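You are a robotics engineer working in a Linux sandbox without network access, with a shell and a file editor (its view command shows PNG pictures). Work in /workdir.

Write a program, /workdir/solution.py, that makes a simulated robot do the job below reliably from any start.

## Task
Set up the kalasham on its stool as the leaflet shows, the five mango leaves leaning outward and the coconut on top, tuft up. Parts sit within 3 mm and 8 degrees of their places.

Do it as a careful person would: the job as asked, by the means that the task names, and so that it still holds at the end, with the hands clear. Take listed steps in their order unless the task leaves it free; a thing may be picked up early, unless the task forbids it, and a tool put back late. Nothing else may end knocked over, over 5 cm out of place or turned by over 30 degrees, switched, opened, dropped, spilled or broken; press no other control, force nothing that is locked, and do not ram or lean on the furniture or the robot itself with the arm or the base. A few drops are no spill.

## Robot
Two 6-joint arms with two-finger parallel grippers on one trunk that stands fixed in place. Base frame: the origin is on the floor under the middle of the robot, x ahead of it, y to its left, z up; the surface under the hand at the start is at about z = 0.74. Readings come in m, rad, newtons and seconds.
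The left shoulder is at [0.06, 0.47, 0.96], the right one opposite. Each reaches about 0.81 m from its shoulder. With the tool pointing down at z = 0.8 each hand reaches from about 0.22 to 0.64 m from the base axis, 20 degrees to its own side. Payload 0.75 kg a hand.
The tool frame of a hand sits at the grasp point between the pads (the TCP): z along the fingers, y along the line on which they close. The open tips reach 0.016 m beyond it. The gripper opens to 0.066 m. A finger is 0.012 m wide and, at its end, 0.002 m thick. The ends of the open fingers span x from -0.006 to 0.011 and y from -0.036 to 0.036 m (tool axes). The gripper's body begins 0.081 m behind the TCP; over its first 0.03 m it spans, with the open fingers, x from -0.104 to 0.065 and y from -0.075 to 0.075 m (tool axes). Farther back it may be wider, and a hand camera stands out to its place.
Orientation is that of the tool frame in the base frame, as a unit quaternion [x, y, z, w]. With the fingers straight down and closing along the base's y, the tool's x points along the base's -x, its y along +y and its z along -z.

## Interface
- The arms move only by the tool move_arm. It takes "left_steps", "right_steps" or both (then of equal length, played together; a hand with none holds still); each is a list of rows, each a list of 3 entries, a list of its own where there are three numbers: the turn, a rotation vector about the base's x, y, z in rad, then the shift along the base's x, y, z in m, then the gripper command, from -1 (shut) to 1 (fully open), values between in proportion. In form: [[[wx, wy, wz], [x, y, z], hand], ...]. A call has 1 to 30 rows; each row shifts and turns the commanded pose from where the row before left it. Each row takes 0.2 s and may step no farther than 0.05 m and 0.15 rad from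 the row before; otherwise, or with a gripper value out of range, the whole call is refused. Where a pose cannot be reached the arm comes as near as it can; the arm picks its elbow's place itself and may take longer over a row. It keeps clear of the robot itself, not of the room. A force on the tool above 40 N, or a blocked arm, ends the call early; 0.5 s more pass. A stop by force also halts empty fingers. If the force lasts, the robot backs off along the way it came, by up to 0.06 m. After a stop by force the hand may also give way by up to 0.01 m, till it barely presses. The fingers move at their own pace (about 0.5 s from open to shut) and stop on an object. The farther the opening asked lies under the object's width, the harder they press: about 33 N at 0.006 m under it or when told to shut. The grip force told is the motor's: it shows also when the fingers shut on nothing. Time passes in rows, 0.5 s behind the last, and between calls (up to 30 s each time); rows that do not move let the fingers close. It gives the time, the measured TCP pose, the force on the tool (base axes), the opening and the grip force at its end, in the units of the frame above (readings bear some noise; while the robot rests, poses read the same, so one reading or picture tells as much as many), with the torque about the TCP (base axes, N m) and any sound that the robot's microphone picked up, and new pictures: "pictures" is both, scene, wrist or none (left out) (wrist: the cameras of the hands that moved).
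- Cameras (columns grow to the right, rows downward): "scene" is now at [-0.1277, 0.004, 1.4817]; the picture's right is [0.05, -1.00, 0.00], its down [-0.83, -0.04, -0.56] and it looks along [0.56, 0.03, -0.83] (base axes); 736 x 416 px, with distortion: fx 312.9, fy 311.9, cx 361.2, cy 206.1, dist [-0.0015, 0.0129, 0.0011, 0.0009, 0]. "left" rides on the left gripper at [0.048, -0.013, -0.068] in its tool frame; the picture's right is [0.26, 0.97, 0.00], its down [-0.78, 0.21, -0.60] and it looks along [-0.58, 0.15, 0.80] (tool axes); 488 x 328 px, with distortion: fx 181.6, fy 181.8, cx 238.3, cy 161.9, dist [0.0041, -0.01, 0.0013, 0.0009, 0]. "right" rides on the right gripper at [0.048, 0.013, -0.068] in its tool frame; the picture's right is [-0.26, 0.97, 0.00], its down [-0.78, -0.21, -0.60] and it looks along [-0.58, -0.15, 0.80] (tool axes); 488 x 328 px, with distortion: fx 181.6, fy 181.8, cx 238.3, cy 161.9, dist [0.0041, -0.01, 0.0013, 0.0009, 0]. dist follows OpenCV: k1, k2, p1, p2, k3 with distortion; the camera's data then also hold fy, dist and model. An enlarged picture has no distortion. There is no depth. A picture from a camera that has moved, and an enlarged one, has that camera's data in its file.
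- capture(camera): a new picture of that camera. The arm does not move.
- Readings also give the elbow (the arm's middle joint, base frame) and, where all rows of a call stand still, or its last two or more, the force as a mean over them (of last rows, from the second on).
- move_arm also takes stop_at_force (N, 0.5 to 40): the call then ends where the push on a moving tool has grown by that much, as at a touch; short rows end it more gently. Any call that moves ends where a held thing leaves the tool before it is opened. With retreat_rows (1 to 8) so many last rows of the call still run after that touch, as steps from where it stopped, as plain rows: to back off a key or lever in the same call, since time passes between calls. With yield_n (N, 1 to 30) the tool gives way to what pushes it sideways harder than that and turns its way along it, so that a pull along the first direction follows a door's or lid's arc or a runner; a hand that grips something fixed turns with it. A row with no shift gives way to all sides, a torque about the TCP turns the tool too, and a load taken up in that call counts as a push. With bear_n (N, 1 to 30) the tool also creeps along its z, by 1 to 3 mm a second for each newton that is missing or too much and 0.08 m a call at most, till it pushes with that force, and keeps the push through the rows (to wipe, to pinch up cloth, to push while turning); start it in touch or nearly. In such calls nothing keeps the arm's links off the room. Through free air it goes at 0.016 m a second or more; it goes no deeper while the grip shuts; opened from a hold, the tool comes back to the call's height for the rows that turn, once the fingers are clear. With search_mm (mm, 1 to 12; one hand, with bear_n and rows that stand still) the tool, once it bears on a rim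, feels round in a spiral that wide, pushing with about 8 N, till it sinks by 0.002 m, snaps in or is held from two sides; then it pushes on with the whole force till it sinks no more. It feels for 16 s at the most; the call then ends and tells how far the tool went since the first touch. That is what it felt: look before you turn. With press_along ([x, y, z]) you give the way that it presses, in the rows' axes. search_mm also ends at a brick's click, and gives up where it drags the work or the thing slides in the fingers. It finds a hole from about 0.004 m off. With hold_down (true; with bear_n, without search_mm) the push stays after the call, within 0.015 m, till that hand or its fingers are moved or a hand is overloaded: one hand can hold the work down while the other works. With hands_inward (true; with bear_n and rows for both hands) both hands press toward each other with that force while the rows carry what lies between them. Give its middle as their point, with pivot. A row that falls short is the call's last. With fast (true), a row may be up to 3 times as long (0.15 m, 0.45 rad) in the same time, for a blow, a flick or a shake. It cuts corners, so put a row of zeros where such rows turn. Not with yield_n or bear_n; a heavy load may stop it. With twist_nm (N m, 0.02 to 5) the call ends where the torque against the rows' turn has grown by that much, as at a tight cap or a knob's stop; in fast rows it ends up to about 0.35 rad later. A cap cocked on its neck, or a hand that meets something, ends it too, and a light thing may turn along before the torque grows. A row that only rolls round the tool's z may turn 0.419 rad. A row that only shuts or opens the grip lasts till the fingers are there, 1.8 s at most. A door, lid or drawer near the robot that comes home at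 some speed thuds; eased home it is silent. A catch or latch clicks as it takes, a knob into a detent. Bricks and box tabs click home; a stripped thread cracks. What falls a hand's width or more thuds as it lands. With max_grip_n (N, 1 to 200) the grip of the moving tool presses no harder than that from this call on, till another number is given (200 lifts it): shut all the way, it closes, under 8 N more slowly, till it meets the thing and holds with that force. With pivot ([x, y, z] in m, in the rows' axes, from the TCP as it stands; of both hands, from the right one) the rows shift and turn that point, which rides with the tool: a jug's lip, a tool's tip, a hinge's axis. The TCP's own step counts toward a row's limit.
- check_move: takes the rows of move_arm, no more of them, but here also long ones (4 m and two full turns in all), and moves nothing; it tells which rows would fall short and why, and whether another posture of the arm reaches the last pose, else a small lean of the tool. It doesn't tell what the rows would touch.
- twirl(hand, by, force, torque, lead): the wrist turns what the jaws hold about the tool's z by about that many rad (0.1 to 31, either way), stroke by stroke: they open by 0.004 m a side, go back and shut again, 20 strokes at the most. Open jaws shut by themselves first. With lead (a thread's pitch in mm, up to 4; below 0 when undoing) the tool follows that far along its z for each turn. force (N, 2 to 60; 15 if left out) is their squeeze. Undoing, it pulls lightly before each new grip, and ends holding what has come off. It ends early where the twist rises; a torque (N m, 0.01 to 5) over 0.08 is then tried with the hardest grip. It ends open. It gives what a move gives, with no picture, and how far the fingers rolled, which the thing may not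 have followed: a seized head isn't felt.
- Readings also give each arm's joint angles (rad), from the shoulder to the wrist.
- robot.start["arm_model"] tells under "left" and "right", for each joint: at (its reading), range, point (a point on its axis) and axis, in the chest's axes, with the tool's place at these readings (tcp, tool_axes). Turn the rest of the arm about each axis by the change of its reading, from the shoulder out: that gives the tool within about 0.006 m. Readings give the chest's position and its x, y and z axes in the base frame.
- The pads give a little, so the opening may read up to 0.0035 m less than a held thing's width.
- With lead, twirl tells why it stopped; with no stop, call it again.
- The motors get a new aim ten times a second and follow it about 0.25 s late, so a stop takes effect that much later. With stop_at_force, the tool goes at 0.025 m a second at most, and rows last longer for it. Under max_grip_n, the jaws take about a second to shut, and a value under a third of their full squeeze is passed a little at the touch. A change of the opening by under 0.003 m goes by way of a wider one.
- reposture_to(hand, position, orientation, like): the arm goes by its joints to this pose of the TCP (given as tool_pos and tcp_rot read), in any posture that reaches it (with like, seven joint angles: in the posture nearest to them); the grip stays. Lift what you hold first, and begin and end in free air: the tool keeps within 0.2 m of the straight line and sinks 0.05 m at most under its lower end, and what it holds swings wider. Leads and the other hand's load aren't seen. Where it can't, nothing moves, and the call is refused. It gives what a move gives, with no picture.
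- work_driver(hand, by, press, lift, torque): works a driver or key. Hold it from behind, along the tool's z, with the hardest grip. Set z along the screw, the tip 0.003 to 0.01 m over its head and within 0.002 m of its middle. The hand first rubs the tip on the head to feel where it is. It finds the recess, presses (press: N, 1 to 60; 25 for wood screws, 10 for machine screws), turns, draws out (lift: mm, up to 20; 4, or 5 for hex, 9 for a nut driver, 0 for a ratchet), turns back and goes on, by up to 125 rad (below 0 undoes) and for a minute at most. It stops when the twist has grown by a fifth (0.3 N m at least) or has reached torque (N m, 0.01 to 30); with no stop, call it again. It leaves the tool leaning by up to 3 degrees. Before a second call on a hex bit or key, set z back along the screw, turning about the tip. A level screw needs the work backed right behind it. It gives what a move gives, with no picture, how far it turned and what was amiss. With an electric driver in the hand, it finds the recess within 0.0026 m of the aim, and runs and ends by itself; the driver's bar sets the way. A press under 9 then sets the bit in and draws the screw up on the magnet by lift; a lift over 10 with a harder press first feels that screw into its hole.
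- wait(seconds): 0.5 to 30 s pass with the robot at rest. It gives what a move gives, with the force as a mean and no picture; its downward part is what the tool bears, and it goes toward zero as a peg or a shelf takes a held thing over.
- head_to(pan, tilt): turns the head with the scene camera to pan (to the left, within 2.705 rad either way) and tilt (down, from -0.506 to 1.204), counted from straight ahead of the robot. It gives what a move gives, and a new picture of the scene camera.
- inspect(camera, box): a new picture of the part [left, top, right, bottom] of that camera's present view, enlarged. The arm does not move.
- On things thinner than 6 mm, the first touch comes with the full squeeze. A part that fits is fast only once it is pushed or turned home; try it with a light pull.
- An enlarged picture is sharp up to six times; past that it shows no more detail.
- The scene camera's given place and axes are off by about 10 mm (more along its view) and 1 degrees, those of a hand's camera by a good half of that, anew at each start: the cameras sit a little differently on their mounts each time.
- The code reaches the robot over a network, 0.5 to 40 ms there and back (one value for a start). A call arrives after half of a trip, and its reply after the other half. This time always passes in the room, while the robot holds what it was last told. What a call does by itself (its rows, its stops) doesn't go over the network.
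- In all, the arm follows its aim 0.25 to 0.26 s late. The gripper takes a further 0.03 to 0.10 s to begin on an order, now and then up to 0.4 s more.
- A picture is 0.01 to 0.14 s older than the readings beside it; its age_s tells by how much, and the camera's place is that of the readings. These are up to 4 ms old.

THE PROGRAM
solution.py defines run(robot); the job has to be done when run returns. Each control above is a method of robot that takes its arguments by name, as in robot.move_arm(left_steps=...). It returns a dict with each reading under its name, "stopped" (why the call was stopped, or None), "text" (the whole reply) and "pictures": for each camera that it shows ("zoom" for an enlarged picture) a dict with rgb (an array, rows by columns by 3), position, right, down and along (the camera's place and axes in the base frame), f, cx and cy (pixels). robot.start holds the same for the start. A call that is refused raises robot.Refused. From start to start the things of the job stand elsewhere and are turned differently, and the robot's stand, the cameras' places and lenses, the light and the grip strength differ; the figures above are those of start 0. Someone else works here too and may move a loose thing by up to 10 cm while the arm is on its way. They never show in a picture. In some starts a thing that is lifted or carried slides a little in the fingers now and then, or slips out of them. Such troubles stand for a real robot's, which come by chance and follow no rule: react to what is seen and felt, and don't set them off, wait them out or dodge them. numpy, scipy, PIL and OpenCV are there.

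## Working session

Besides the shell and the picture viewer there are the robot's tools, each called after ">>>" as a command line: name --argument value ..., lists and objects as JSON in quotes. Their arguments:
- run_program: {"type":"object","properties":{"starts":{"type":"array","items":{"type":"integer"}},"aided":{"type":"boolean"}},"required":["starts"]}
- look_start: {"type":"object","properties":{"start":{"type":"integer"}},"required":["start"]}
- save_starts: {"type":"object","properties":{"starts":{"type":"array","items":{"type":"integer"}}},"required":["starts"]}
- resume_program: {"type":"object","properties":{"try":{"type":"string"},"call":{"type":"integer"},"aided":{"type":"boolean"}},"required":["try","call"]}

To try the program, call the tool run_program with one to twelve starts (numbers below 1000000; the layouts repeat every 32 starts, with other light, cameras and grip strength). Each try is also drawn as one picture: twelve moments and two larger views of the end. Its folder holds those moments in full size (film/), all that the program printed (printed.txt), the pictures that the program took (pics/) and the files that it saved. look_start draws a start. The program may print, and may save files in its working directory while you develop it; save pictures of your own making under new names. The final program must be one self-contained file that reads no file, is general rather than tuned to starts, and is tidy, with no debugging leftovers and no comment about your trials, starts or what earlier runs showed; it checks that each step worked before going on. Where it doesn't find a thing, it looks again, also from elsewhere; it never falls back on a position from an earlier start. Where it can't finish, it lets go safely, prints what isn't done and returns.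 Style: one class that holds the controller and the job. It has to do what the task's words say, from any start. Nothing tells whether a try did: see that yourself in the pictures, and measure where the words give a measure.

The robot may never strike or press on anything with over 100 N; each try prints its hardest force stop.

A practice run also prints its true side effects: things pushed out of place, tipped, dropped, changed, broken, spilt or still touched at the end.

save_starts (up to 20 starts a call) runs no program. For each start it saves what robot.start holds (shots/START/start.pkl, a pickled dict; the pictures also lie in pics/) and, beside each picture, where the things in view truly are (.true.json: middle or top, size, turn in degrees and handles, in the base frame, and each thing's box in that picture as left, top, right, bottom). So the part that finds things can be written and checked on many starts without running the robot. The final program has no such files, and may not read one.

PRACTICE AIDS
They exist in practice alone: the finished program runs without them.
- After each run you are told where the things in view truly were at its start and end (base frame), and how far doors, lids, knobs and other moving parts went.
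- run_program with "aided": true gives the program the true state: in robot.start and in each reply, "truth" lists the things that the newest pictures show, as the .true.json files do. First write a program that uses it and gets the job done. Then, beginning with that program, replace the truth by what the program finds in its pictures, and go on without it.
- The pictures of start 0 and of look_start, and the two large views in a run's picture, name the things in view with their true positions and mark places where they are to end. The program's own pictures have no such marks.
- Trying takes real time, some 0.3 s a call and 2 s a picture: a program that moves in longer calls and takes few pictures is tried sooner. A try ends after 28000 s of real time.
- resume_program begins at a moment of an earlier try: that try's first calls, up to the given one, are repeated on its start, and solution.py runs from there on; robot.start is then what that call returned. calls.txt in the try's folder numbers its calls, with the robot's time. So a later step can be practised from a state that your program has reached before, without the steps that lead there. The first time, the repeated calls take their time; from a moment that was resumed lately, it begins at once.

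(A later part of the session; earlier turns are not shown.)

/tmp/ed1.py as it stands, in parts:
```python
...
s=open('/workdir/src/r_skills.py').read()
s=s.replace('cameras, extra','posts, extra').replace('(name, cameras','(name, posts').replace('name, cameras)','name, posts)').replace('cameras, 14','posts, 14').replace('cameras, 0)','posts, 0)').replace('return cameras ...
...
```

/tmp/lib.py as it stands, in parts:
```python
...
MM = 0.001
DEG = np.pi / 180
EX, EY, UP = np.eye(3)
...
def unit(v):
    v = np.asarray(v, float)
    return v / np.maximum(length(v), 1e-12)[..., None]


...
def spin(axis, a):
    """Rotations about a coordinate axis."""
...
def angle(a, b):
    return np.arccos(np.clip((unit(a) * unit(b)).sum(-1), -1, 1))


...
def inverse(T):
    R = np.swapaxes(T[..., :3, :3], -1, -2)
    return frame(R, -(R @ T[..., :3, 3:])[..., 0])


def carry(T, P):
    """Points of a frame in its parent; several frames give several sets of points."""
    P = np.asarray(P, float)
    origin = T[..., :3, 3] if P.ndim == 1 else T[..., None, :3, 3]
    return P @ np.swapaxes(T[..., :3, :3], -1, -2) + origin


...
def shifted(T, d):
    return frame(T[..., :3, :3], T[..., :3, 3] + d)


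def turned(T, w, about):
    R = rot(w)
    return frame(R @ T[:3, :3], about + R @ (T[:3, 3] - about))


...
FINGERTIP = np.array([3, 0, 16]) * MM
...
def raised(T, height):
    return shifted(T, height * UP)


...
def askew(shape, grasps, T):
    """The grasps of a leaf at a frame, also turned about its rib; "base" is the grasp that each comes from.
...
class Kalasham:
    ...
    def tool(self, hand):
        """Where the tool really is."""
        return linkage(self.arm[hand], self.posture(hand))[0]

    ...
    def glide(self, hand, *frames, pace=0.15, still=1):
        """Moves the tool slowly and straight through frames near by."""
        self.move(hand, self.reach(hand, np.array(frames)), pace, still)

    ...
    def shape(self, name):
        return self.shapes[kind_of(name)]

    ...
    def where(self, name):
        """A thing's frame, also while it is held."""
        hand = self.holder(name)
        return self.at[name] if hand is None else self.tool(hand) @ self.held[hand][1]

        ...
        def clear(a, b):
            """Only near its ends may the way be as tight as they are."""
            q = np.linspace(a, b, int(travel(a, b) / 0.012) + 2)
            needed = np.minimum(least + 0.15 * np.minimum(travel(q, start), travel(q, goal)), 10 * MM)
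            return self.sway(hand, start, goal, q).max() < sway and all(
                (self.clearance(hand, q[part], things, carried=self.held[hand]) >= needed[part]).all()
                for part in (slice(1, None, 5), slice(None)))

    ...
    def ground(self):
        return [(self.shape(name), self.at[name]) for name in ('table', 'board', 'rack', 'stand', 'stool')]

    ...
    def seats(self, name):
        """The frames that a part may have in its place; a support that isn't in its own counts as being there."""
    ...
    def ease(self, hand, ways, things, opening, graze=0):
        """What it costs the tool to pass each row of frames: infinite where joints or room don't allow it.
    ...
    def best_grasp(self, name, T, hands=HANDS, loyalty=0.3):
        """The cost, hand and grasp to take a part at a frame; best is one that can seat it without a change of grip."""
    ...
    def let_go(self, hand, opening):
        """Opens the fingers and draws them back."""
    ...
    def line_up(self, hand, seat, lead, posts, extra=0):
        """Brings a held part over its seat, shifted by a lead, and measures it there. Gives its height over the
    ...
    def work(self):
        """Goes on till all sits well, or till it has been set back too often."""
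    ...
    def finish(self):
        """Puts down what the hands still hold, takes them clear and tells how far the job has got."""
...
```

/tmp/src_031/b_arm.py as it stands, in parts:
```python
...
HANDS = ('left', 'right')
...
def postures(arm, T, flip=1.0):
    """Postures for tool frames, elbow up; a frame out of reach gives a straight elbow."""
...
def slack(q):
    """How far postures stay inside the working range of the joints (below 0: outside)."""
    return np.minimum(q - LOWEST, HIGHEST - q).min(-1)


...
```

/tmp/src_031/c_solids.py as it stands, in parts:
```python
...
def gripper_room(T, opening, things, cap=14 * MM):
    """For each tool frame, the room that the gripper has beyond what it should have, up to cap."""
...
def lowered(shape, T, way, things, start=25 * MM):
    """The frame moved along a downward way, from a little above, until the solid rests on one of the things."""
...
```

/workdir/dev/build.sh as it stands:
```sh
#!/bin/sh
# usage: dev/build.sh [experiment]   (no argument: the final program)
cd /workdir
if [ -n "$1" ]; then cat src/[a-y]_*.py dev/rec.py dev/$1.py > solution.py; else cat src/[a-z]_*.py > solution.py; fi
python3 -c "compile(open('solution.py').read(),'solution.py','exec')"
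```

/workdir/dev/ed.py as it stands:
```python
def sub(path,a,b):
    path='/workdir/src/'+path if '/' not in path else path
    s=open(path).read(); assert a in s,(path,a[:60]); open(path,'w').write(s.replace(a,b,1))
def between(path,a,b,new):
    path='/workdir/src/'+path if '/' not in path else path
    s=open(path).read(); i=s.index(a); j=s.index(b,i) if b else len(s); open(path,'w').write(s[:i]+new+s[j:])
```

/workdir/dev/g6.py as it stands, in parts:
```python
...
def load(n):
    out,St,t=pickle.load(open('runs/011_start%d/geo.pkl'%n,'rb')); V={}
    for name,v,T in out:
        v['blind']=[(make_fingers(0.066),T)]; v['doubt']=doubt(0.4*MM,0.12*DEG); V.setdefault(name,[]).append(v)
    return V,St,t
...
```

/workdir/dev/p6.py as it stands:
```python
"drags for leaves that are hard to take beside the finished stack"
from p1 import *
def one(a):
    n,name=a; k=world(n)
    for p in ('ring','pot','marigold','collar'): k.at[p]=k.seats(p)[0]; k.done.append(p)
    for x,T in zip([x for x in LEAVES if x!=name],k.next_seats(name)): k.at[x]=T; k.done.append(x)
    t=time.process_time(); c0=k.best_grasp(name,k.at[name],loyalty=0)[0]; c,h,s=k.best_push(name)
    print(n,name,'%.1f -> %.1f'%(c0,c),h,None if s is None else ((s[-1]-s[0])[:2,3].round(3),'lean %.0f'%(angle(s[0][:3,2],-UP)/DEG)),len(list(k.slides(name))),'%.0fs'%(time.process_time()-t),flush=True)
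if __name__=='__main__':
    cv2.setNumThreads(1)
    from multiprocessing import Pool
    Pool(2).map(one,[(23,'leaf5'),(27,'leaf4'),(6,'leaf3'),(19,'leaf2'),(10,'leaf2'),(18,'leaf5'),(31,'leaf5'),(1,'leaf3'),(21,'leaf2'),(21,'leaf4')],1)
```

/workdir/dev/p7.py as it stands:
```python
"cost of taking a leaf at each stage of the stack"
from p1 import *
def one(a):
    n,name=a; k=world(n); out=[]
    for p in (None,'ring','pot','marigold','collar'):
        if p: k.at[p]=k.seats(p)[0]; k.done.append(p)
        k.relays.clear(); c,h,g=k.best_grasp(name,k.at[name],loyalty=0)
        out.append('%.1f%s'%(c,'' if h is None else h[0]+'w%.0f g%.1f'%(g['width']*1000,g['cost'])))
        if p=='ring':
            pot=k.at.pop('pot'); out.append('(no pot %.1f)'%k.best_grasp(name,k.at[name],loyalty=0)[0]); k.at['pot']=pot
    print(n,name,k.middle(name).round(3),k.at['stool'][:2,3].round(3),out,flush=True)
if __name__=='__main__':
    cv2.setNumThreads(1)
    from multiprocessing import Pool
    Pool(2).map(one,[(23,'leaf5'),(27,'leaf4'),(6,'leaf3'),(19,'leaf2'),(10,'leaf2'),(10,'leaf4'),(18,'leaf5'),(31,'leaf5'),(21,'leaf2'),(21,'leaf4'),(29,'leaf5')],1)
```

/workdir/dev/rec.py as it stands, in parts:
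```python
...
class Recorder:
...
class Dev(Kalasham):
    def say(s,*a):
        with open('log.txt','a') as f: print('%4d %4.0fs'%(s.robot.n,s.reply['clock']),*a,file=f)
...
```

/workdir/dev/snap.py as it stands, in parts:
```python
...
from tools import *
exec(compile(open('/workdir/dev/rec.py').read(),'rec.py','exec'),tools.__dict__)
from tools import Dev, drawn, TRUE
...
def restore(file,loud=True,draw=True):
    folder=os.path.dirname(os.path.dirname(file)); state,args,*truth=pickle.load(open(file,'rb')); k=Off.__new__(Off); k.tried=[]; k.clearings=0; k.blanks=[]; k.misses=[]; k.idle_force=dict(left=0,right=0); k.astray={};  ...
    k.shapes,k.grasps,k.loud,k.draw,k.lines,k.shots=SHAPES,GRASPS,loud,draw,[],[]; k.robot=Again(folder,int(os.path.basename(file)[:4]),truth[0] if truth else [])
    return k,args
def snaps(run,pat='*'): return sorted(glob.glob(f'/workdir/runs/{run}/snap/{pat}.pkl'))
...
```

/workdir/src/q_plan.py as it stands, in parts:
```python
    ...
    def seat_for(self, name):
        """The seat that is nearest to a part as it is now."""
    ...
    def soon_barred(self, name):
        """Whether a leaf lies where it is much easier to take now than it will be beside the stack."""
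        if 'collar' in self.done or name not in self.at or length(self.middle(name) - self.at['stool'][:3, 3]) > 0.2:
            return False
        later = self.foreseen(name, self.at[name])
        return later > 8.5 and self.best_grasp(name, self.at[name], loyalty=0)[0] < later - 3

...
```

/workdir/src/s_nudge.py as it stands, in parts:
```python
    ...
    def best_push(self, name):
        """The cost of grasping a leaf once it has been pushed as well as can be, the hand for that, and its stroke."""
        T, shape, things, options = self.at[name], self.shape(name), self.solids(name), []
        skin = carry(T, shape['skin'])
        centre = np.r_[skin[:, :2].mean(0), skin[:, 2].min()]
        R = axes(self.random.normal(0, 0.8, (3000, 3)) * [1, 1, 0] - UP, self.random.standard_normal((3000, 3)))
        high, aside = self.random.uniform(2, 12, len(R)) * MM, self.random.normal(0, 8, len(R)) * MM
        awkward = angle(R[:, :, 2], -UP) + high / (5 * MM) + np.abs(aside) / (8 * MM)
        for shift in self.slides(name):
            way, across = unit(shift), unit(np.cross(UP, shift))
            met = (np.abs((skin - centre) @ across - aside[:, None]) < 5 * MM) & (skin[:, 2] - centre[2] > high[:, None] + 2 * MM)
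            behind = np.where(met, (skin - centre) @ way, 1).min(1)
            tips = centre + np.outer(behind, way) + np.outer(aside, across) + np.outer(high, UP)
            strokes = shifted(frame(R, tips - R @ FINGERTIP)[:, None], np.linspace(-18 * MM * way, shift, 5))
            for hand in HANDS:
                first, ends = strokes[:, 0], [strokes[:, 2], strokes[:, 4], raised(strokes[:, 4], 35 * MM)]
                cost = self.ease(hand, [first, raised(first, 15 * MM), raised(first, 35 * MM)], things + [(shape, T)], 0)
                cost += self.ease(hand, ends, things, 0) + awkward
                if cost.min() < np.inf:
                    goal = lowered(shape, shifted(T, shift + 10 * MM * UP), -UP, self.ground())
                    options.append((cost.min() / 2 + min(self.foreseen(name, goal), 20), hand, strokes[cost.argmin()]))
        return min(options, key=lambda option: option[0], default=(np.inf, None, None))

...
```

View /tmp/v.png

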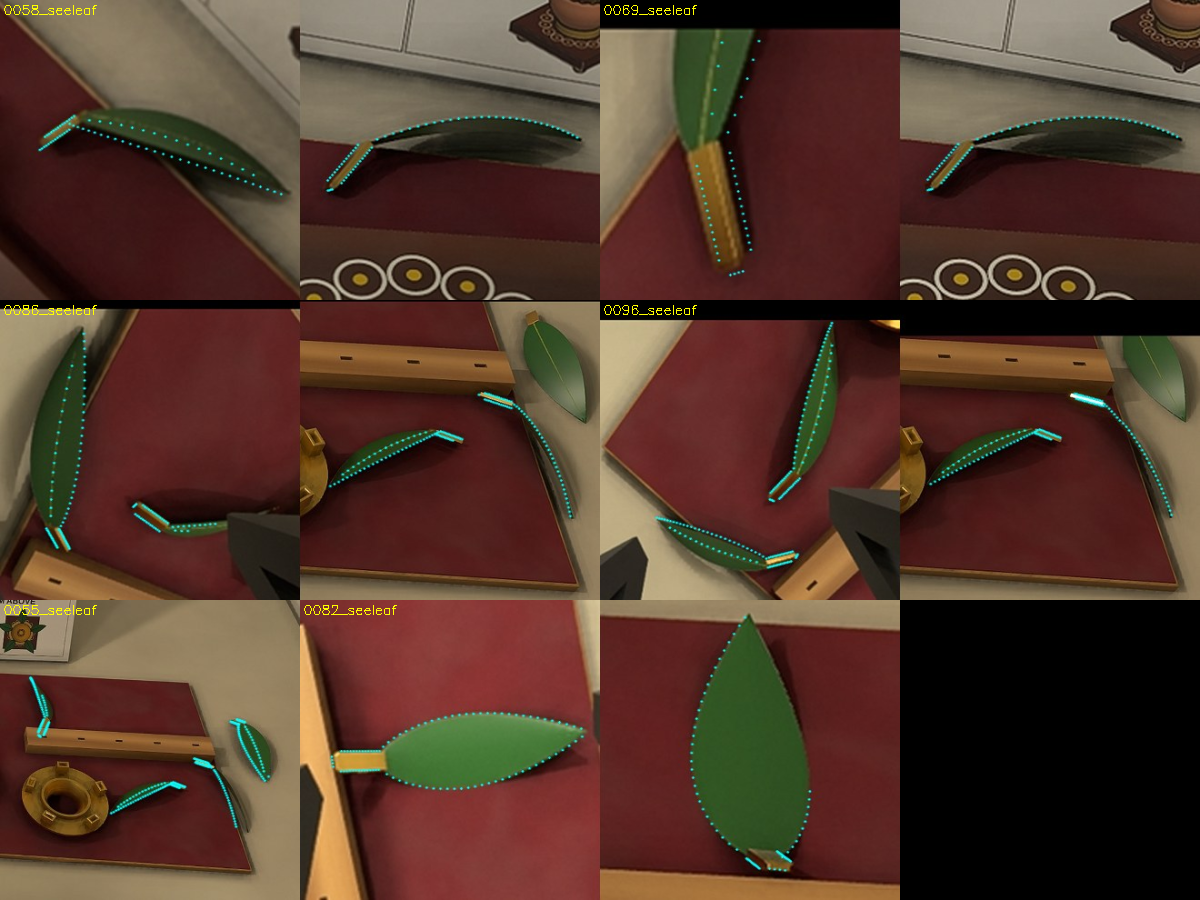

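```bash
cd /workdir; export OMP_NUM_THREADS=1 OPENBLAS_NUM_THREADS=1; python3 - <<'E'
import sys; sys.path.insert(0,'/workdir/dev')
from ed import *
sub('s_nudge.py','''                cost += self.ease(hand, ends, things, 0) + awkward
''','''                cost += self.ease(hand, ends, things, 0) + np.where(met.any(1), awkward, np.inf)
''')
E
cat > /tmp/b2.py <<'E'
import sys; sys.path.insert(0,'/workdir/dev')
from snap import *
for dx,dy,dz in ((0,0,0),(-.002,-.003,-.003)):
  k,a=restore(snaps('032_start251','*advance')[0],False); name='leaf4'; k.at[name]=shifted(k.at[name],np.array([dx,dy,dz])); T=k.at[name]=lowered(k.shape(name),k.at[name],-UP,k.ground()); print(T[:3,3])
  def show(tag):
    k.relays.clear(); c,h,g=k.best_grasp(name,T,loyalty=0); p=k.best_push(name)
    print(tag,'%.1f'%c,h,'' if h is None else ('w%.0f g%.1f'%(g['width']*1000,g['cost']),(carry(g['at'],FINGERTIP)*1000).round(),'lean %.0f'%(angle((T@g['at'])[:3,2],-UP)/DEG)),'push %.1f'%p[0],p[1],None if p[1] is None else (p[2][-1]-p[2][1])[:2,3])
  show('start'); pot=k.at.pop('pot'); show('no pot')
  for p in ('ring','pot','marigold','collar'): k.at[p]=k.seats(p)[0]; k.done.append(p); show(p)
E
python3 /tmp/b2.py; sed -n '/^def gripper_probes/,/^def gripper_room/p' src/c_solids.py; cat src/b_arm.py | head -40
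```

```text
[0.582 0.041 0.753]
start inf None  push inf None None
no pot 21.7 left ('w2 g3.8', array([ 7., -4., 36.]), 'lean 41') push inf None None
ring 21.7 left ('w2 g3.8', array([ 7., -4., 36.]), 'lean 41') push inf None None
pot inf None  push inf None None
marigold inf None  push inf None None
collar inf None  push inf None None
[0.58  0.038 0.753]
start inf None  push inf None None
no pot 22.1 left ('w8 g3.2', array([5., 0., 8.]), 'lean 34') push inf None None
ring 22.1 left ('w8 g3.2', array([5., 0., 8.]), 'lean 34') push inf None None
pot inf None  push inf None None
marigold inf None  push inf None None
collar inf None  push inf None None
def gripper_probes(size=16):
    """Bunches of points on the shut gripper, how each bunch moves as it opens, and the room each point should have."""
    def bunches(P):
        if len(P) <= size:
            return [np.resize(P, (size, 3))]
        P = P[np.argsort(P[:, np.ptp(P, axis=0).argmax()], kind='stable')]
        return bunches(P[:len(P) // 2]) + bunches(P[len(P) // 2:])

    finger = np.array(bunches(finger_skin()))
    housing = np.vstack([bunches(box_skin(*box, 18 * MM)) for box in HOUSING])
    margin = np.interp(-finger[..., 2], [-16 * MM, 0, 70 * MM], [0, 0.7 * MM, 6 * MM])
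    return (np.vstack([finger, finger * [1, -1, 1], housing]),
            np.repeat([EY / 2, -EY / 2, 0 * EY], [len(finger), len(finger), len(housing)], 0),
            np.vstack([margin, margin, np.full(housing.shape[:2], 9 * MM)]))


def gripper_room(T, opening, things, cap=14 * MM):
# ---------------------------------------------------------------- arms
# Postures are six motor angles: waist, shoulder, elbow, forearm roll, wrist pitch, wrist roll. An arm is
# a dict of its dimensions; its "errors" say how the real one differs from the one that the readings assume.

HANDS = ('left', 'right')
SIDE = {'left': 1.0, 'right': -1.0}
OTHER = {'left': 'right', 'right': 'left'}
LOWEST = np.array([-2.0, -1.2, 0.42, -2.95, 0.22, -2.95])
HIGHEST = np.array([2.0, 1.17, 2.85, 2.95, 2.1, 2.95])
WRIST_TO_TCP = 0.1997
FLANGE = np.array([[0, 0, 1.0], [0, 1, 0], [-1, 0, 0]])
# Expected size of the errors: joint zeros, shoulder place, link lengths, camera shift, camera turn.
ERROR_SPREAD = np.r_[[0.015] * 3, [0.05] * 3, [4 * MM] * 3, [2 * MM] * 3, [6 * MM] * 3, [0.01] * 3]
# How far the soft joints trail their aim, give way per metre of lever, and must move to slide again.
FRICTION = np.array([4.5, 12, 5, 2, 2, 4]) / 1000
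SAG = np.array([0, 50, 25, 120, 50, 0]) / 1000
RUN_UP = np.array([10, 16, 16, 30, 26, 30]) / 1000


def make_arm(hand, mount, errors=np.zeros(len(ERROR_SPREAD))):
    return dict(zero=errors[:6], shoulder=np.array([0.06, 0.47 * SIDE[hand], 0.96]) + errors[6:9],
                links=np.array([0.06, 0.3, 0.3]) + errors[9:12],
                mount=frame(rot(errors[15:18]) @ mount[:3, :3], mount[:3, 3] + errors[12:15]))


def linkage(arm, q):
    """Tool frames and elbow places for postures."""
    q = np.asarray(q, float) + arm['zero']
    ahead, upper, fore = arm['links']
    waist = spin(2, q[..., 0])
    elbow = arm['shoulder'] + waist @ spin(1, q[..., 1]) @ np.array([ahead, 0, upper])
    forearm = waist @ spin(1, q[..., 1] + q[..., 2] - np.pi / 2)
    hand = forearm @ spin(0, q[..., 3]) @ spin(1, q[..., 4]) @ spin(0, q[..., 5])
    return frame(hand @ FLANGE, elbow + forearm[..., 0] * fore + hand[..., 0] * WRIST_TO_TCP), elbow


def postures(arm, T, flip=1.0):
    """Postures for tool frames, elbow up; a frame out of reach gives a straight elbow."""
    ahead, upper, fore = arm['links']
    long, bend = np.hypot(ahead, upper), np.arctan2(ahead, upper)
```

```bash
cd /workdir; export OMP_NUM_THREADS=1 OPENBLAS_NUM_THREADS=1; grep -n "HOUSING" -A3 src/c_solids.py | head -20; sed -n '/^def slack/,/^def travel/p' src/b_arm.py; cat > /tmp/b3.py <<'E'
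import sys; sys.path.insert(0,'/workdir/dev')
from snap import *
k,a=restore(snaps('032_start251','*advance')[0],False); name='leaf4'; k.at[name]=shifted(k.at[name],np.array([-.001,-.002,-.003])); T=k.at[name]=lowered(k.shape(name),k.at[name],-UP,k.ground()); print(T[:3,3],k.at['stool'][:3,3])
for h in HANDS: print(h,k.arm[h]['shoulder'],k.arm[h]['links'],k.arm[h]['zero'])
g=askew(k.shape(name),k.grasps['leaf'],T); tools=T@g['at']
for h in HANDS:
    q=postures(k.arm[h],tools); s=slack(q); ok=np.flatnonzero(s>-0.1)
    F={n:gripper_room(tools[ok],g['opening'][ok],[(k.shape(n),X)]) for n,X in k.at.items()}
    rest=np.min([F[n] for n in F if n!='pot'],0); score=np.minimum(rest/MM,(s[ok]-.04)*100)
    for i in np.argsort(-score)[:10]:
        j=ok[i]; print(h,'slack %.2f'%s[j],q[j].round(2),'w%.0f c%.1f'%(g['width'][j]*1000,g['cost'][j]),(carry(g['at'][j],FINGERTIP)*1000).round(),'lean %.0f'%(angle(tools[j,:3,2],-UP)/DEG),{n:round(F[n][i]*1000,1) for n in F if F[n][i]<1*MM})
print([ (j['range']) for j in k.robot.start['arm_model']['left']['joints']] if 'joints' in k.robot.start['arm_model']['left'] else k.robot.start['arm_model']['left'])
E
python3 /tmp/b3.py
```

```text
242:HOUSING = np.array([((0, 0, -94), (24, 76, 13)), ((48, 0, -78), (17, 23, 13)), ((-65, 0, -124), (39, 24, 24)),
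243-                    ((0, 0, -163), (34, 32, 58))]) * MM
244-
245-
--
270:    return dict(solid(lambda P: np.min([box_distance(P, *box) for box in HOUSING], 0), None,
271:                      np.vstack([box_skin(*box, 15 * MM) for box in HOUSING])), halo=5 * MM)
272-
273-
274-@cache
--
284:    housing = np.vstack([bunches(box_skin(*box, 18 * MM)) for box in HOUSING])
285-    margin = np.interp(-finger[..., 2], [-16 * MM, 0, 70 * MM], [0, 0.7 * MM, 6 * MM])
286-    return (np.vstack([finger, finger * [1, -1, 1], housing]),
287-            np.repeat([EY / 2, -EY / 2, 0 * EY], [len(finger), len(finger), len(housing)], 0),
def slack(q):
    """How far postures stay inside the working range of the joints (below 0: outside)."""
    return np.minimum(q - LOWEST, HIGHEST - q).min(-1)


def rest_posture(hand):
    return np.array([-0.1 * SIDE[hand], -0.3, 1.6, 0, 1.6, 0])


def travel(a, b):
[0.581 0.039 0.753] [0.472 0.    0.779]
left [0.061 0.47  0.959] [0.06 0.3  0.3 ] [ 0.017 -0.002  0.004 -0.016  0.001  0.003]
right [ 0.059 -0.47   0.96 ] [0.06  0.3   0.301] [-0.005 -0.003  0.003  0.04  -0.056 -0.022]
left slack 0.03 [-0.65  1.14  0.75 -0.26  0.7   0.08] w8 c3.4 [ 3.  0. 20.] lean 34 {'pot': np.float64(-2.3)}
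left slack 0.03 [-0.64  1.14  0.78 -0.41  0.61 -2.44] w2 c6.9 [ 7. -4. 36.] lean 39 {'pot': np.float64(-10.5)}
left slack 0.02 [-0.66  1.15  0.73 -0.26  0.71  0.07] w8 c3.2 [ 6.  0. 21.] lean 34 {'board': np.float64(0.6), 'pot': np.float64(-0.9)}
left slack 0.08 [-0.66  1.09  0.86 -0.28  0.64  0.1 ] w8 c3.2 [5. 0. 8.] lean 34 {'board': np.float64(-2.3), 'stool': np.float64(0.7), 'pot': np.float64(-8.3)}
left slack 0.07 [-0.7   1.1   0.87 -0.11  0.46  0.55] w2 c3.8 [ 7. -4. 36.] lean 41 {'stool': np.float64(-2.4)}
left slack 0.08 [-0.69  1.09  0.91 -0.12  0.43 -2.57] w2 c3.8 [ 7. -4. 36.] lean 41 {'stool': np.float64(-2.4), 'pot': np.float64(-10.5)}
left slack 0.01 [-0.64  1.16  0.73 -0.39  0.64  0.67] w2 c6.9 [ 7. -4. 36.] lean 39 {}
left slack 0.01 [-0.58  1.16  0.77 -0.65  0.75 -2.76] w8 c2.4 [ 3.  0. 20.] lean 41 {'board': np.float64(-0.9), 'pot': np.float64(-11.1)}
left slack 0.01 [-0.74  1.16  0.78  0.18  0.47 -2.66] w2 c1.7 [16. -4. 49.] lean 42 {'stool': np.float64(-3.7), 'pot': np.float64(-11.3)}
left slack 0.00 [-0.58  1.17  0.76 -0.65  0.75 -2.76] w8 c2.3 [ 6.  0. 21.] lean 41 {'board': np.float64(-2.2), 'pot': np.float64(-10.9)}
right slack 0.02 [ 0.57  1.15  0.88  0.78  0.49 -1.95] w2 c1.3 [43. -5. 75.] lean 49 {'board': np.float64(-1.0)}
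right slack 0.02 [ 0.65  1.15  0.81 -0.01  0.53  1.98] w2 c1.3 [42. -5. 74.] lean 41 {'board': np.float64(0.0), 'stool': np.float64(-1.2)}
right slack 0.02 [0.56 1.15 0.88 0.79 0.5  1.17] w2 c1.3 [43. -5. 75.] lean 49 {'board': np.float64(-1.0)}
right slack 0.02 [ 0.66  1.15  0.79 -0.02  0.54 -1.14] w2 c1.3 [42. -5. 74.] lean 41 {'board': np.float64(0.0), 'stool': np.float64(-3.2)}
right slack 0.01 [ 0.59  1.16  0.82  0.67  0.53 -1.91] w2 c1.2 [31. -5. 64.] lean 48 {'board': np.float64(0.3), 'stool': np.float64(-0.4)}
right slack 0.01 [ 0.68  1.16  0.76 -0.05  0.56  1.95] w2 c1.2 [30. -5. 63.] lean 41 {'stool': np.float64(-2.7)}
right slack 0.00 [0.59 1.17 0.82 0.69 0.53 1.22] w2 c1.2 [31. -5. 64.] lean 48 {'board': np.float64(0.3), 'stool': np.float64(1.0)}
right slack 0.00 [ 0.57  1.17  0.85  0.75  0.5  -1.92] w2 c1.0 [42.  0. 74.] lean 49 {'board': np.float64(-3.2), 'table': np.float64(0.3)}
right slack -0.00 [ 0.69  1.17  0.74 -0.06  0.57 -1.17] w2 c1.2 [30. -5. 63.] lean 41 {'stool': np.float64(-1.3)}
right slack -0.00 [ 0.65  1.17  0.77 -0.01  0.54  1.98] w2 c1.0 [42.  0. 74.] lean 41 {'board': np.float64(-0.9), 'stool': np.float64(-4.3)}
{'at': [0.88244, 0.16842, 0.0, 1.38841, 0.00087, 1.60658, 0.8786], 'range': [[-3.05433, 3.05433], [-1.81514, 1.22173], [0.0, 0.0], [0.03491, 3.10669], [-3.05433, 3.05433], [-1.8326, 2.19911], [-3.05433, 3.05433]], 'point': [[0.06, 0.47, -0.048], [0.06, 0.47, 0.0], [0.06, 0.47, 0.0], [0.1292, 0.3858, 0.2858], [0.2563, 0.2314, 0.2886], [0.3198, 0.1542, 0.29], [0.3183, 0.1559, 0.1853]], 'axis': [[0.0, 0.0, -1.0], [0.7723, 0.6353, 0.0], [0.0, 0.0, 0.0], [0.7723, 0.6353, 0.0], [-0.6352, 0.7722, -0.0141], [0.7723, 0.6353, -0.0009], [0.0145, -0.0162, 0.9998]], 'slides': [False, False, False, False, False, False, False], 'tcp': [0.317, 0.1574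, 0.0903], 'tool_axes': [[-0.9999, 0.003, 0.0138], [0.0033, 0.9999, 0.0162], [-0.0137, 0.0162, -0.9998]]}
```

```bash
cd /workdir; export OMP_NUM_THREADS=1 OPENBLAS_NUM_THREADS=1; grep -h "reach" runs/0[123]*/log.txt | cut -c1-260 | sort | uniq -c | sort -rn | head; cat > /tmp/q1.py <<'E'
import sys; sys.path.insert(0,'/workdir/dev')
from snap import *
out=[]
for f in sorted(glob.glob('/workdir/runs/0[23]*/log.pkl')):
    try:
        F=open(f,'rb'); L=[]
        while True: L.append(pickle.load(F))
    except Exception: pass
    for h in HANDS:
        m=[r[h+'_joint angles'][1] for n,kw,r in L if h+'_joint angles' in r]
        if m: out.append((max(m),f.split('/')[-2],h))
print(sorted(out)[-12:])
E
python3 /tmp/q1.py; grep -n "slack(" src/*.py | cut -c1-170
```

```text
[(1.114, '022_start96', 'right'), (1.115, '030_start138', 'right'), (1.124, '030_start155', 'right'), (1.133, '024_start106', 'left'), (1.152, '027_start121', 'left'), (1.155, '031_start187', 'right'), (1.162, '022_start102', 'left'), (1.169, '022_start96', 'left'), (1.169, '026_start99', 'left'), (1.173, '027_start106', 'left'), (1.178, '026_start106', 'left'), (1.182, '026_start121', 'left')]
src/b_arm.py:57:def slack(q):
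src/m_core.py:61:        if np.min(slack(q)) < -0.05:
src/n_route.py:85:            if slack(via) < 0 or not clear(way[-1], via):
src/n_route.py:113:        q = q[slack(q) > 0.1]
src/n_route.py:124:        return q[slack(q) > 0.08]
src/q_plan.py:40:        spare = np.minimum(slack(q).min(1), 0.9 - np.ptp(q, axis=1).max(1))
src/q_plan.py:91:            live = np.flatnonzero((cost < np.inf) & (slack(lifted) > 0.04))
src/q_plan.py:133:        frames = frames[slack(postures(self.arm[giver], frames @ giving)) > 0.15]
src/q_plan.py:135:        total = (cost + np.exp(-slack(theirs) / 0.15) + (np.exp(-slack(mine) / 0.15) + 2 * frames[:, 2, 3]
src/r_skills.py:11:        q = q[(slack(q) > 0.05) & (travel(q, straight) < 0.17) & (self.clearance(hand, q, things, WIDEST) > 6 * MM)]
src/r_skills.py:50:        self.glide(hand, *way[slack(postures(self.arm[hand], way)) > -0.05], pace=0.25)
src/r_skills.py:116:        q = q[(slack(q) > 0.08) & (travel(q, self.wanted[hand]) < 0.35)]
src/s_nudge.py:26:            runs, count = label((slack(q) > -0.01) & (self.clearance(hand, q, self.solids('coconut'), WIDEST) > 0))
```

```bash
cd /workdir; export OMP_NUM_THREADS=1 OPENBLAS_NUM_THREADS=1; python3 - <<'E'
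import sys; sys.path.insert(0,'/workdir/dev')
from ed import *
sub('b_arm.py','HIGHEST = np.array([2.0, 1.17,','HIGHEST = np.array([2.0, 1.245,')
sub('s_nudge.py','(slack(q) > -0.01)','(slack(q) > 0.03)')
E
python3 /tmp/b2.py; python3 dev/p7.py; python3 dev/p6.py
```

```text
[0.582 0.041 0.753]
start 10.7 right ('w2 g1.2', array([31., -5., 64.]), 'lean 48') push inf None None
no pot 5.3 left ('w8 g3.4', array([ 3.,  0., 20.]), 'lean 34') push inf None None
ring 5.3 left ('w8 g3.4', array([ 3.,  0., 20.]), 'lean 34') push 20.5 right [0.005 0.028]
pot 10.7 right ('w2 g1.2', array([31., -5., 64.]), 'lean 48') push inf None None
marigold 10.7 right ('w2 g1.2', array([31., -5., 64.]), 'lean 48') push inf None None
collar 10.7 right ('w2 g1.2', array([31., -5., 64.]), 'lean 48') push inf None None
[0.58  0.038 0.753]
start 2.8 right ('w2 g1.1', array([19., -5., 52.]), 'lean 47') push inf None None
no pot 2.8 right ('w2 g1.1', array([19., -5., 52.]), 'lean 47') push inf None None
ring 2.8 right ('w2 g1.1', array([19., -5., 52.]), 'lean 47') push 20.2 right [0.005 0.028]
pot 2.8 right ('w2 g1.2', array([31., -5., 64.]), 'lean 48') push inf None None
marigold 2.8 right ('w2 g1.2', array([31., -5., 64.]), 'lean 48') push inf None None
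collar 2.8 right ('w2 g1.2', array([31., -5., 64.]), 'lean 48') push inf None None
23 leaf5 [0.606 0.024 0.753] [ 0.475 -0.054] ['12.7rw2 g5.5', 'inf', '(no pot 14.0)', '14.0lw8 g1.7', '14.0lw8 g1.7', '17.5lw8 g1.7']
27 leaf4 [ 0.607 -0.013  0.756] [ 0.472 -0.   ] ['2.2rw2 g1.1', '2.2rw2 g1.3', '(no pot 2.2)', '3.4rw2 g2.1', '3.4rw2 g2.1', '3.4rw2 g2.1']
6 leaf3 [ 0.521 -0.14   0.751] [ 0.393 -0.066] ['3.1rw8 g2.3', '3.1rw8 g2.3', '(no pot 3.1)', '8.3rw2 g2.6', '8.3rw2 g2.6', '8.9rw2 g3.8']
19 leaf2 [ 0.532 -0.153  0.752] [ 0.432 -0.035] ['3.9rw8 g3.2', '3.9rw8 g3.2', '(no pot 3.9)', '8.9rw2 g3.8', '8.9rw2 g3.8', '9.0rw2 g3.8']
10 leaf2 [ 0.62  -0.242  0.747] [ 0.52 -0.01] ['9.1rw2 g1.7', '9.1rw2 g1.7', '(no pot 9.1)', '9.5rw2 g1.7', '9.5rw2 g1.7', '9.8rw2 g3.8']
10 leaf4 [ 0.529 -0.112  0.751] [ 0.52 -0.01] ['3.5rw2 g2.7', '3.5rw2 g2.7', '(no pot 3.5)', '6.5rw2 g5.1', '7.2rw8 g1.9', '7.2rw8 g1.9']
18 leaf5 [ 0.652 -0.274  0.755] [ 0.565 -0.076] ['7.3rw2 g0.9', '7.3rw2 g0.9', '(no pot 7.3)', '7.5rw2 g0.9', '7.6rw2 g0.9', '7.3rw2 g0.9']
31 leaf5 [ 0.639 -0.081  0.748] [ 0.488 -0.014] ['4.9rw2 g3.8', '4.9rw2 g3.8', '(no pot 4.9)', '4.9rw2 g3.8', '4.9rw2 g3.8', '4.9rw2 g3.8']
21 leaf2 [0.494 0.037 0.751] [0.354 0.003] ['2.1rw2 g1.1', '2.1rw2 g1.1', '(no pot 2.1)', '2.4rw2 g1.2', '2.4rw2 g1.2', '2.8rw2 g1.8']
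21 leaf4 [ 0.507 -0.032  0.751] [0.354 0.003] ['3.2lw2 g1.1', '3.2lw2 g1.1', '(no pot 2.5)', '2.5lw2 g1.1', '2.9lw2 g1.1', '6.7lw2 g1.1']
29 leaf5 [ 0.581 -0.256  0.746] [ 0.537 -0.041] ['5.7rw8 g3.4', '5.7rw8 g3.4', '(no pot 5.7)', '5.7rw8 g3.4', '5.7rw8 g3.4', '6.3rw8 g3.4']
27 leaf4 3.7 -> 9.3 right (array([0.016, 0.035]), 'lean 33') 16 2s
23 leaf5 17.5 -> 9.5 left (array([-0.031, -0.022]), 'lean 43') 19 2s
6 leaf3 4.4 -> 5.1 right (array([-0.055, -0.039]), 'lean 15') 13 4s
19 leaf2 3.5 -> 3.5 right (array([-0.038, -0.004]), 'lean 9') 17 6s
10 leaf2 3.2 -> 3.4 right (array([-0.072, -0.051]), 'lean 24') 19 4s
18 leaf5 0.8 -> 1.8 right (array([-0.011,  0.117]), 'lean 27') 10 4s
31 leaf5 5.0 -> 7.3 right (array([-0.035,  0.016]), 'lean 39') 20 2s
1 leaf3 3.7 -> 4.7 right (array([ 0.01 , -0.108]), 'lean 25') 13 4s
21 leaf2 4.9 -> 6.4 left (array([-0.039,  0.055]), 'lean 18') 17 5s
21 leaf4 4.8 -> 6.2 right (array([-0.044,  0.02 ]), 'lean 25') 25 7s
```

```bash
cd /workdir; export OMP_NUM_THREADS=1 OPENBLAS_NUM_THREADS=1; python3 - <<'E'
import sys; sys.path.insert(0,'/workdir/dev')
from ed import *
sub('q_plan.py','later > 8.5','later > 11')
E
cat > dev/t9.py <<'E'
class Hang(Dev):
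    hung=False
    def place(k,hand,seat,posts):
        if k.held[hand][0]!='marigold' or k.hung: return super().place(hand,seat,posts)
        k.hung=True; k.line_up(hand,seat,0*UP,posts); k.line_up(hand,k.seat_for('marigold'),0*UP,posts); G=k.held[hand][1]; seat=k.seat_for('marigold')
        mine=-unit((carry(k.tool(hand),FINGERTIP)-seat[:3,3])*[1,1,0])
        for a in (0,30,-30,60,-60,90,-90):
            way=spin(2,a*DEG)@mine; T=shifted(turned(seat,np.cross(UP,way)*20*DEG,seat[:3,3]+.044*way),way*.0025+.002*UP); tools=np.array([raised(T,.015),T])@inverse(G)
            if slack(postures(k.arm[hand],tools)).min()>0: k.glide(hand,*tools,still=2); k.let_go(hand,.024); k.say('HUNG?',a); return
        return super().place(hand,seat,posts)
def run(robot):
    k=Hang(Recorder(robot)); t0=time.process_time(); k.patience=12
    k.work(); k.finish(); k.say('cpu',time.process_time()-t0); print(len(k.done),'done')
E
dev/build.sh t9; timeout 550 python3 dev/dry.py 7 | tail -5
```

```text
7 The kalasham is set up.
7 done 10 clock 549 calls 410 cpu 19 pass 0 put 0
```

>>> run_program --starts '[279,283,262,266]' --aided true

```text
start 279: the program ran to its end; ended at 592 s after 320 calls; force stops 2, the hardest at 40 N; side effects: none; picture: runs/033_start279/film.png
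truly, at the start (base frame, m): kalasham stool middle [0.473, -0.053, 0.764], turned -165.0 degrees; brass pot ring middle [0.324, -0.01, 0.757], turned -170.0 degrees; kalasham pot middle [0.576, 0.12, 0.798], turned -90.0 degrees; marigold ring middle [0.416, 0.28, 0.757], turned 133.0 degrees; brass leaf collar middle [0.418, -0.229, 0.765], turned -90.0 degrees; enamel mango leaf middle [0.436, -0.338, 0.751], turned 159.0 degrees; enamel mango leaf middle [0.606, 0.024, 0.751], turned -139.0 degrees; enamel mango leaf middle [0.596, -0.214, 0.751], turned 46.0 degrees; enamel mango leaf middle [0.453, -0.437, 0.747], turned 152.0 degrees; enamel mango leaf middle [0.54, -0.5, 0.741], turned -174.0 degrees; turmeric coconut middle [0.621, 0.472, 0.773], turned -17.0 degrees; red felt board middle [0.505, -0.054, 0.753], turned -90.0 degrees
truly, at the end (base frame, m): kalasham stool middle [0.472, -0.055, 0.764], turned -165.0 degrees; brass pot ring middle [0.473, -0.054, 0.783], turned 91.0 degrees; kalasham pot middle [0.584, 0.083, 0.799], turned -121.0 degrees; marigold ring middle [0.459, -0.308, 0.776], turned -139.0 degrees; brass leaf collar middle [0.418, -0.231, 0.765], turned -91.0 degrees; enamel mango leaf middle [0.436, -0.34, 0.751], turned 157.0 degrees; enamel mango leaf middle [0.611, 0.021, 0.751], turned -143.0 degrees; enamel mango leaf middle [0.596, -0.216, 0.751], turned 46.0 degrees; enamel mango leaf middle [0.454, -0.437, 0.747], turned 151.0 degrees; enamel mango leaf middle [0.54, -0.5, 0.741], turned -174.0 degrees; turmeric coconut middle [0.621, 0.472, 0.773], turned -17.0 degrees
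1 done

start 283: the program ran to its end; ended at 1431 s after 791 calls; force stops 0; side effects: none; picture: runs/033_start283/film.png
truly, at the start (base frame, m): kalasham stool middle [0.467, -0.004, 0.764], turned 94.0 degrees; brass pot ring middle [0.403, 0.129, 0.76], turned -72.0 degrees; kalasham pot middle [0.52, 0.165, 0.798], turned -90.0 degrees; marigold ring middle [0.332, 0.352, 0.757], turned 18.0 degrees; brass leaf collar middle [0.292, 0.119, 0.765], turned -178.0 degrees; enamel mango leaf middle [0.318, 0.007, 0.748], turned 92.0 degrees; enamel mango leaf middle [0.332, -0.327, 0.751], turned -14.0 degrees; enamel mango leaf middle [0.607, -0.013, 0.747], turned -112.0 degrees; enamel mango leaf middle [0.302, -0.082, 0.747], turned -21.0 degrees; enamel mango leaf middle [0.539, -0.172, 0.751], turned -129.0 degrees; turmeric coconut middle [0.735, 0.271, 0.773], turned 135.0 degrees; red felt board middle [0.45, -0.01, 0.753], turned -90.0 degrees
truly, at the end (base frame, m): kalasham stool middle [0.467, -0.004, 0.764], turned 94.0 degrees; brass pot ring middle [0.466, -0.005, 0.783], turned 85.0 degrees; kalasham pot middle [0.465, -0.006, 0.835], turned -105.0 degrees; marigold ring middle [0.466, -0.006, 0.859], turned 120.0 degrees; brass leaf collar middle [0.465, -0.007, 0.885], turned -118.0 degrees; enamel mango leaf middle [0.451, -0.084, 0.932], turned -100.0 degrees; enamel mango leaf middle [0.522, 0.049, 0.932], turned 44.0 degrees; enamel mango leaf middle [0.431, 0.065, 0.932], turned 116.0 degrees; enamel mango leaf middle [0.535, -0.044, 0.932], turned -28.0 degrees; enamel mango leaf middle [0.387, -0.015, 0.932], turned -172.0 degrees; turmeric coconut middle [0.465, -0.006, 0.95], turned 18.0 degrees
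10 done

start 262: the program ran to its end; ended at 756 s after 393 calls; force stops 1, the hardest at 40 N; side effects: none; picture: runs/033_start262/film.png
truly, at the start (base frame, m): kalasham stool middle [0.389, -0.063, 0.764], turned -145.0 degrees; brass pot ring middle [0.31, 0.108, 0.76], turned 71.0 degrees; kalasham pot middle [0.466, 0.117, 0.798], turned 89.0 degrees; marigold ring middle [0.437, 0.297, 0.757], turned -169.0 degrees; brass leaf collar middle [0.318, -0.265, 0.765], turned -88.0 degrees; enamel mango leaf middle [0.53, -0.251, 0.751], turned -64.0 degrees; enamel mango leaf middle [0.519, -0.138, 0.751], turned 6.0 degrees; enamel mango leaf middle [0.384, -0.41, 0.751], turned 101.0 degrees; enamel mango leaf middle [0.518, -0.415, 0.746], turned -86.0 degrees; enamel mango leaf middle [0.608, -0.336, 0.747], turned 179.0 degrees; turmeric coconut middle [0.608, 0.253, 0.817], turned 73.0 degrees; red felt board middle [0.45, -0.06, 0.753], turned -90.0 degrees; kalasham leaflet middle [0.743, -0.047, 0.873], turned -91.0 degrees
truly, at the end (base frame, m): kalasham stool middle [0.389, -0.063, 0.764], turned -145.0 degrees; brass pot ring middle [0.388, -0.063, 0.783], turned 174.0 degrees; kalasham pot middle [0.388, -0.064, 0.835], turned 70.0 degrees; marigold ring middle [0.4, 0.628, 0.748], turned 166.0 degrees; brass leaf collar middle [0.318, -0.265, 0.765], turned -88.0 degrees; enamel mango leaf middle [0.53, -0.251, 0.751], turned -64.0 degrees; enamel mango leaf middle [0.519, -0.138, 0.751], turned 6.0 degrees; enamel mango leaf middle [0.384, -0.411, 0.751], turned 101.0 degrees; enamel mango leaf middle [0.518, -0.415, 0.746], turned -97.0 degrees; enamel mango leaf middle [0.608, -0.336, 0.747], turned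 179.0 degrees; turmeric coconut middle [0.608, 0.253, 0.817], turned 73.0 degrees
2 done

start 266: the program ran to its end; ended at 3210 s after 1678 calls; force stops 0; side effects: kalasham leaf on the floor; picture: runs/033_start266/film.png
truly, at the start (base frame, m): kalasham stool middle [0.522, -0.005, 0.764], turned -91.0 degrees; brass pot ring middle [0.403, 0.178, 0.76], turned -95.0 degrees; kalasham pot middle [0.544, 0.152, 0.798], turned -128.0 degrees; marigold ring middle [0.366, 0.295, 0.757], turned -6.0 degrees; brass leaf collar middle [0.445, -0.159, 0.766], turned -91.0 degrees; enamel mango leaf middle [0.336, 0.02, 0.747], turned 8.0 degrees; enamel mango leaf middle [0.441, -0.352, 0.747], turned 58.0 degrees; enamel mango leaf middle [0.532, -0.107, 0.751], turned 134.0 degrees; enamel mango leaf middle [0.568, -0.365, 0.746], turned -113.0 degrees; enamel mango leaf middle [0.624, -0.237, 0.747], turned -106.0 degrees; turmeric coconut middle [0.802, 0.278, 0.773], turned 85.0 degrees; red felt board middle [0.492, -0.004, 0.753], turned -91.0 degrees
truly, at the end (base frame, m): kalasham stool middle [0.522, -0.005, 0.764], turned -91.0 degrees; brass pot ring middle [0.522, -0.006, 0.783], turned -39.0 degrees; kalasham pot middle [0.522, -0.008, 0.835], turned -152.0 degrees; marigold ring middle [0.522, -0.008, 0.859], turned -129.0 degrees; brass leaf collar middle [0.521, -0.008, 0.885], turned 160.0 degrees; enamel mango leaf middle [-0.041, 0.515, 0.002], turned -41.0 degrees; enamel mango leaf middle [0.443, -0.006, 0.932], turned 178.0 degrees; enamel mango leaf middle [0.492, -0.082, 0.932], turned -110.0 degrees; enamel mango leaf middle [0.587, 0.036, 0.932], turned 34.0 degrees; enamel mango leaf middle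 [0.585, -0.056, 0.932], turned -38.0 degrees; turmeric coconut middle [0.372, -0.062, 0.817], turned -46.0 degrees
8 done
```

```bash
cd /workdir; for r in 033_start279 033_start262 033_start283; do echo == $r; grep -E "approach|SEATED|SETB|!!|put|pass|END|PUSH|BARRED|HUNG|CENTRE|cpu" runs/$r/log.txt | cut -c1-150 | awk '{k=$3 $4 $5 $6 $7 $8} k!=p{print} {p=k}' | head -48; done
```

```text
== 033_start279
  60  125s approach right ring w5 tip [ 16. -28.   1.] cost 0.2
  96  178s SEATED ring [-0.6 -1. ]
 101  190s approach left pot w3 tip [-27.   0.  90.] cost 0.0
 147  247s SEATED pot [ 0.1 -0.7]
 152  261s approach left marigold w16 tip [-1. 42. -5.] cost 0.2
 179  308s HUNG? 60
 182  308s NOT SEATED marigold [4.1 2.1]
 182  308s SETBACK Setback: the marigold does not sit well.
 197  350s CENTRE marigold
 197  350s approach right marigold w16 tip [-21.  36.  -2.] cost 0.7
!! call 208 stopped in row 3 (right hand): the force on the tool passed its limit at 40 N (the readings are from after the stop); the commanded pose i
 208  379s SETBACK Setback: the right arm stopped: stopped in row 3 (right hand): the force on the tool passed its limit at 40 N (the readings are fro
!! call 212 None ['heard: thud']
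 228  438s approach left pot w3 tip [16. 22. 91.] cost 0.0
 239  455s SETBACK Setback: no clear way for the left arm.
!! call 241 stopped in row 26 (left hand): the force on the tool passed its limit at 40 N (the readings are from after the stop); the commanded pose i
 241  469s SETBACK Setback: the left arm stopped: stopped in row 26 (left hand): the force on the tool passed its limit at 40 N (the readings are from
 249  480s SETBACK Setback: no clear way for the left arm.
 314  576s put down left
 320  592s END Not in place: pot, marigold, collar, leaf1, leaf2, leaf3, leaf4, leaf5, coconut.
 320  592s cpu 49.279415646000004
== 033_start262
  56  117s approach left ring w7 tip [ 20. -25.   1.] cost 0.3
 100  183s SEATED ring [-0.2  0.4]
 105  198s approach left pot w3 tip [-23. -15.  91.] cost 0.0
 195  310s SEATED pot [-0.8 -0.1]
 200  322s approach left marigold w16 tip [21. 36. -5.] cost 0.2
 232  384s HUNG? -30
 235  384s NOT SEATED marigold [-1.7 -2.9]
 235  384s SETBACK Setback: the marigold does not sit well.
 250  429s CENTRE marigold
 250  429s approach left marigold w16 tip [29. 29. -2.] cost 0.7
!! call 264 stopped in row 3 (left hand): the force on the tool passed its limit at 40 N (the readings are from after the stop); the commanded pose is
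 264  463s SETBACK Setback: the left arm stopped: stopped in row 3 (left hand): the force on the tool passed its limit at 40 N (the readings are from 
 272  483s CENTRE marigold
 272  483s approach left marigold w16 tip [29. 29. -2.] cost 0.7
!! call 273 None ['heard: thud']
 275  488s SETBACK Setback: the marigold is not where it was.
 283  506s CENTRE marigold
 283  506s approach left marigold w16 tip [29. 29. -2.] cost 0.7
 286  511s SETBACK Setback: the marigold is not where it was.
 295  534s CENTRE marigold
 295  534s approach left marigold w16 tip [29. 29. -2.] cost 0.7
 298  539s SETBACK Setback: the marigold is not where it was.
 306  558s CENTRE marigold
 306  558s approach left marigold w16 tip [29. 29. -2.] cost 0.7
 309  563s SETBACK Setback: the marigold is not where it was.
 318  586s CENTRE marigold
 318  586s approach left marigold w16 tip [29. 29. -2.] cost 0.7
 321  591s SETBACK Setback: the marigold is not where it was.
 330  612s CENTRE marigold
 330  612s approach left marigold w16 tip [29. 29. -2.] cost 0.7
 333  617s SETBACK Setback: the marigold is not where it was.
 342  640s CENTRE marigold
 342  640s approach left marigold w16 tip [29. 29. -2.] cost 0.7
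 345  645s SETBACK Setback: the marigold is not where it was.
 353  664s CENTRE marigold
 353  664s approach left marigold w16 tip [29. 29. -2.] cost 0.7
 356  669s SETBACK Setback: the marigold is not where it was.
 365  689s CENTRE marigold
 365  689s approach left marigold w16 tip [29. 29. -2.] cost 0.7
 368  694s SETBACK Setback: the marigold is not where it was.
 377  717s CENTRE marigold
 377  717s approach left marigold w16 tip [29. 29. -2.] cost 0.7
 380  722s SETBACK Setback: the marigold is not where it was.
 389  748s CENTRE marigold
 389  748s approach left marigold w16 tip [29. 29. -2.] cost 0.7
 392  753s SETBACK Setback: the marigold is not where it was.
 393  756s END Not in place: marigold, collar, leaf1, leaf2, leaf3, leaf4, leaf5, coconut.
 393  756s cpu 57.296736416
== 033_start283
  61  133s approach left ring w7 tip [-25.  20.   1.] cost 0.3
 100  187s SEATED ring [-0.8 -0.1]
 105  201s approach left pot w3 tip [-15.  23.  91.] cost 0.0
 184  306s SEATED pot [-1.3 -1. ]
 189  318s approach left marigold w16 tip [30. 30. -5.] cost 0.2
 218  371s HUNG? 30
 221  371s NOT SEATED marigold [-4.3 -0.4]
 221  371s SETBACK Setback: the marigold does not sit well.
 236  408s CENTRE marigold
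 236  408s approach left marigold w16 tip [41.  0. -2.] cost 0.7
 257  448s approach left collar w9 tip [12. 43. 25.] cost 0.2
 314  523s SEATED collar [-0.3 -1.1]
 320  539s approach right leaf2 w2 tip [19. -5. 51.] cost 1.8
 360  595s SEATED leaf2 
 365  609s approach right leaf3 w2 tip [ 9.  0. 39.] cost 0.6
 375  625s pass right
 377  634s approach left leaf3 w2 tip [27. -4. 60.] cost 0.4
 413  692s SEATED leaf3 
 418  707s approach left leaf1 w2 tip [ 9.  0. 39.] cost 2.2
 462  791s SEATED leaf1 
 483  816s approach right leaf4 w2 tip [ 9.  0. 39.] cost 0.6
 494  840s pass right
 497  855s approach left leaf4 w2 tip [37.  2. 70.] cost 0.6
 543  941s SEATED leaf4 
 589 1022s approach left leaf5 w8 tip [ 3.  0. 20.] cost 2.4
 598 1040s SETBACK Setback: the fingers shut to 2 mm instead of 8.
 611 1078s approach left leaf5 w3 tip [ 0. -2. 12.] cost 1.7
 621 1094s pass left
 623 1102s approach right leaf5 w2 tip [28. -5. 61.] cost 0.4
 678 1195s SEATED leaf5 
 716 1301s approach left coconut w28 tip [ 10.  -0. 111.] cost 0.1
 728 1323s put down left
 738 1351s approach left coconut w28 tip [ -3. -11. 114.] cost 0.0
 782 1406s SEATED coconut [-1.3 -0.4]
 791 1430s END The kalasham is set up.
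 791 1430s cpu 104.076597685
```

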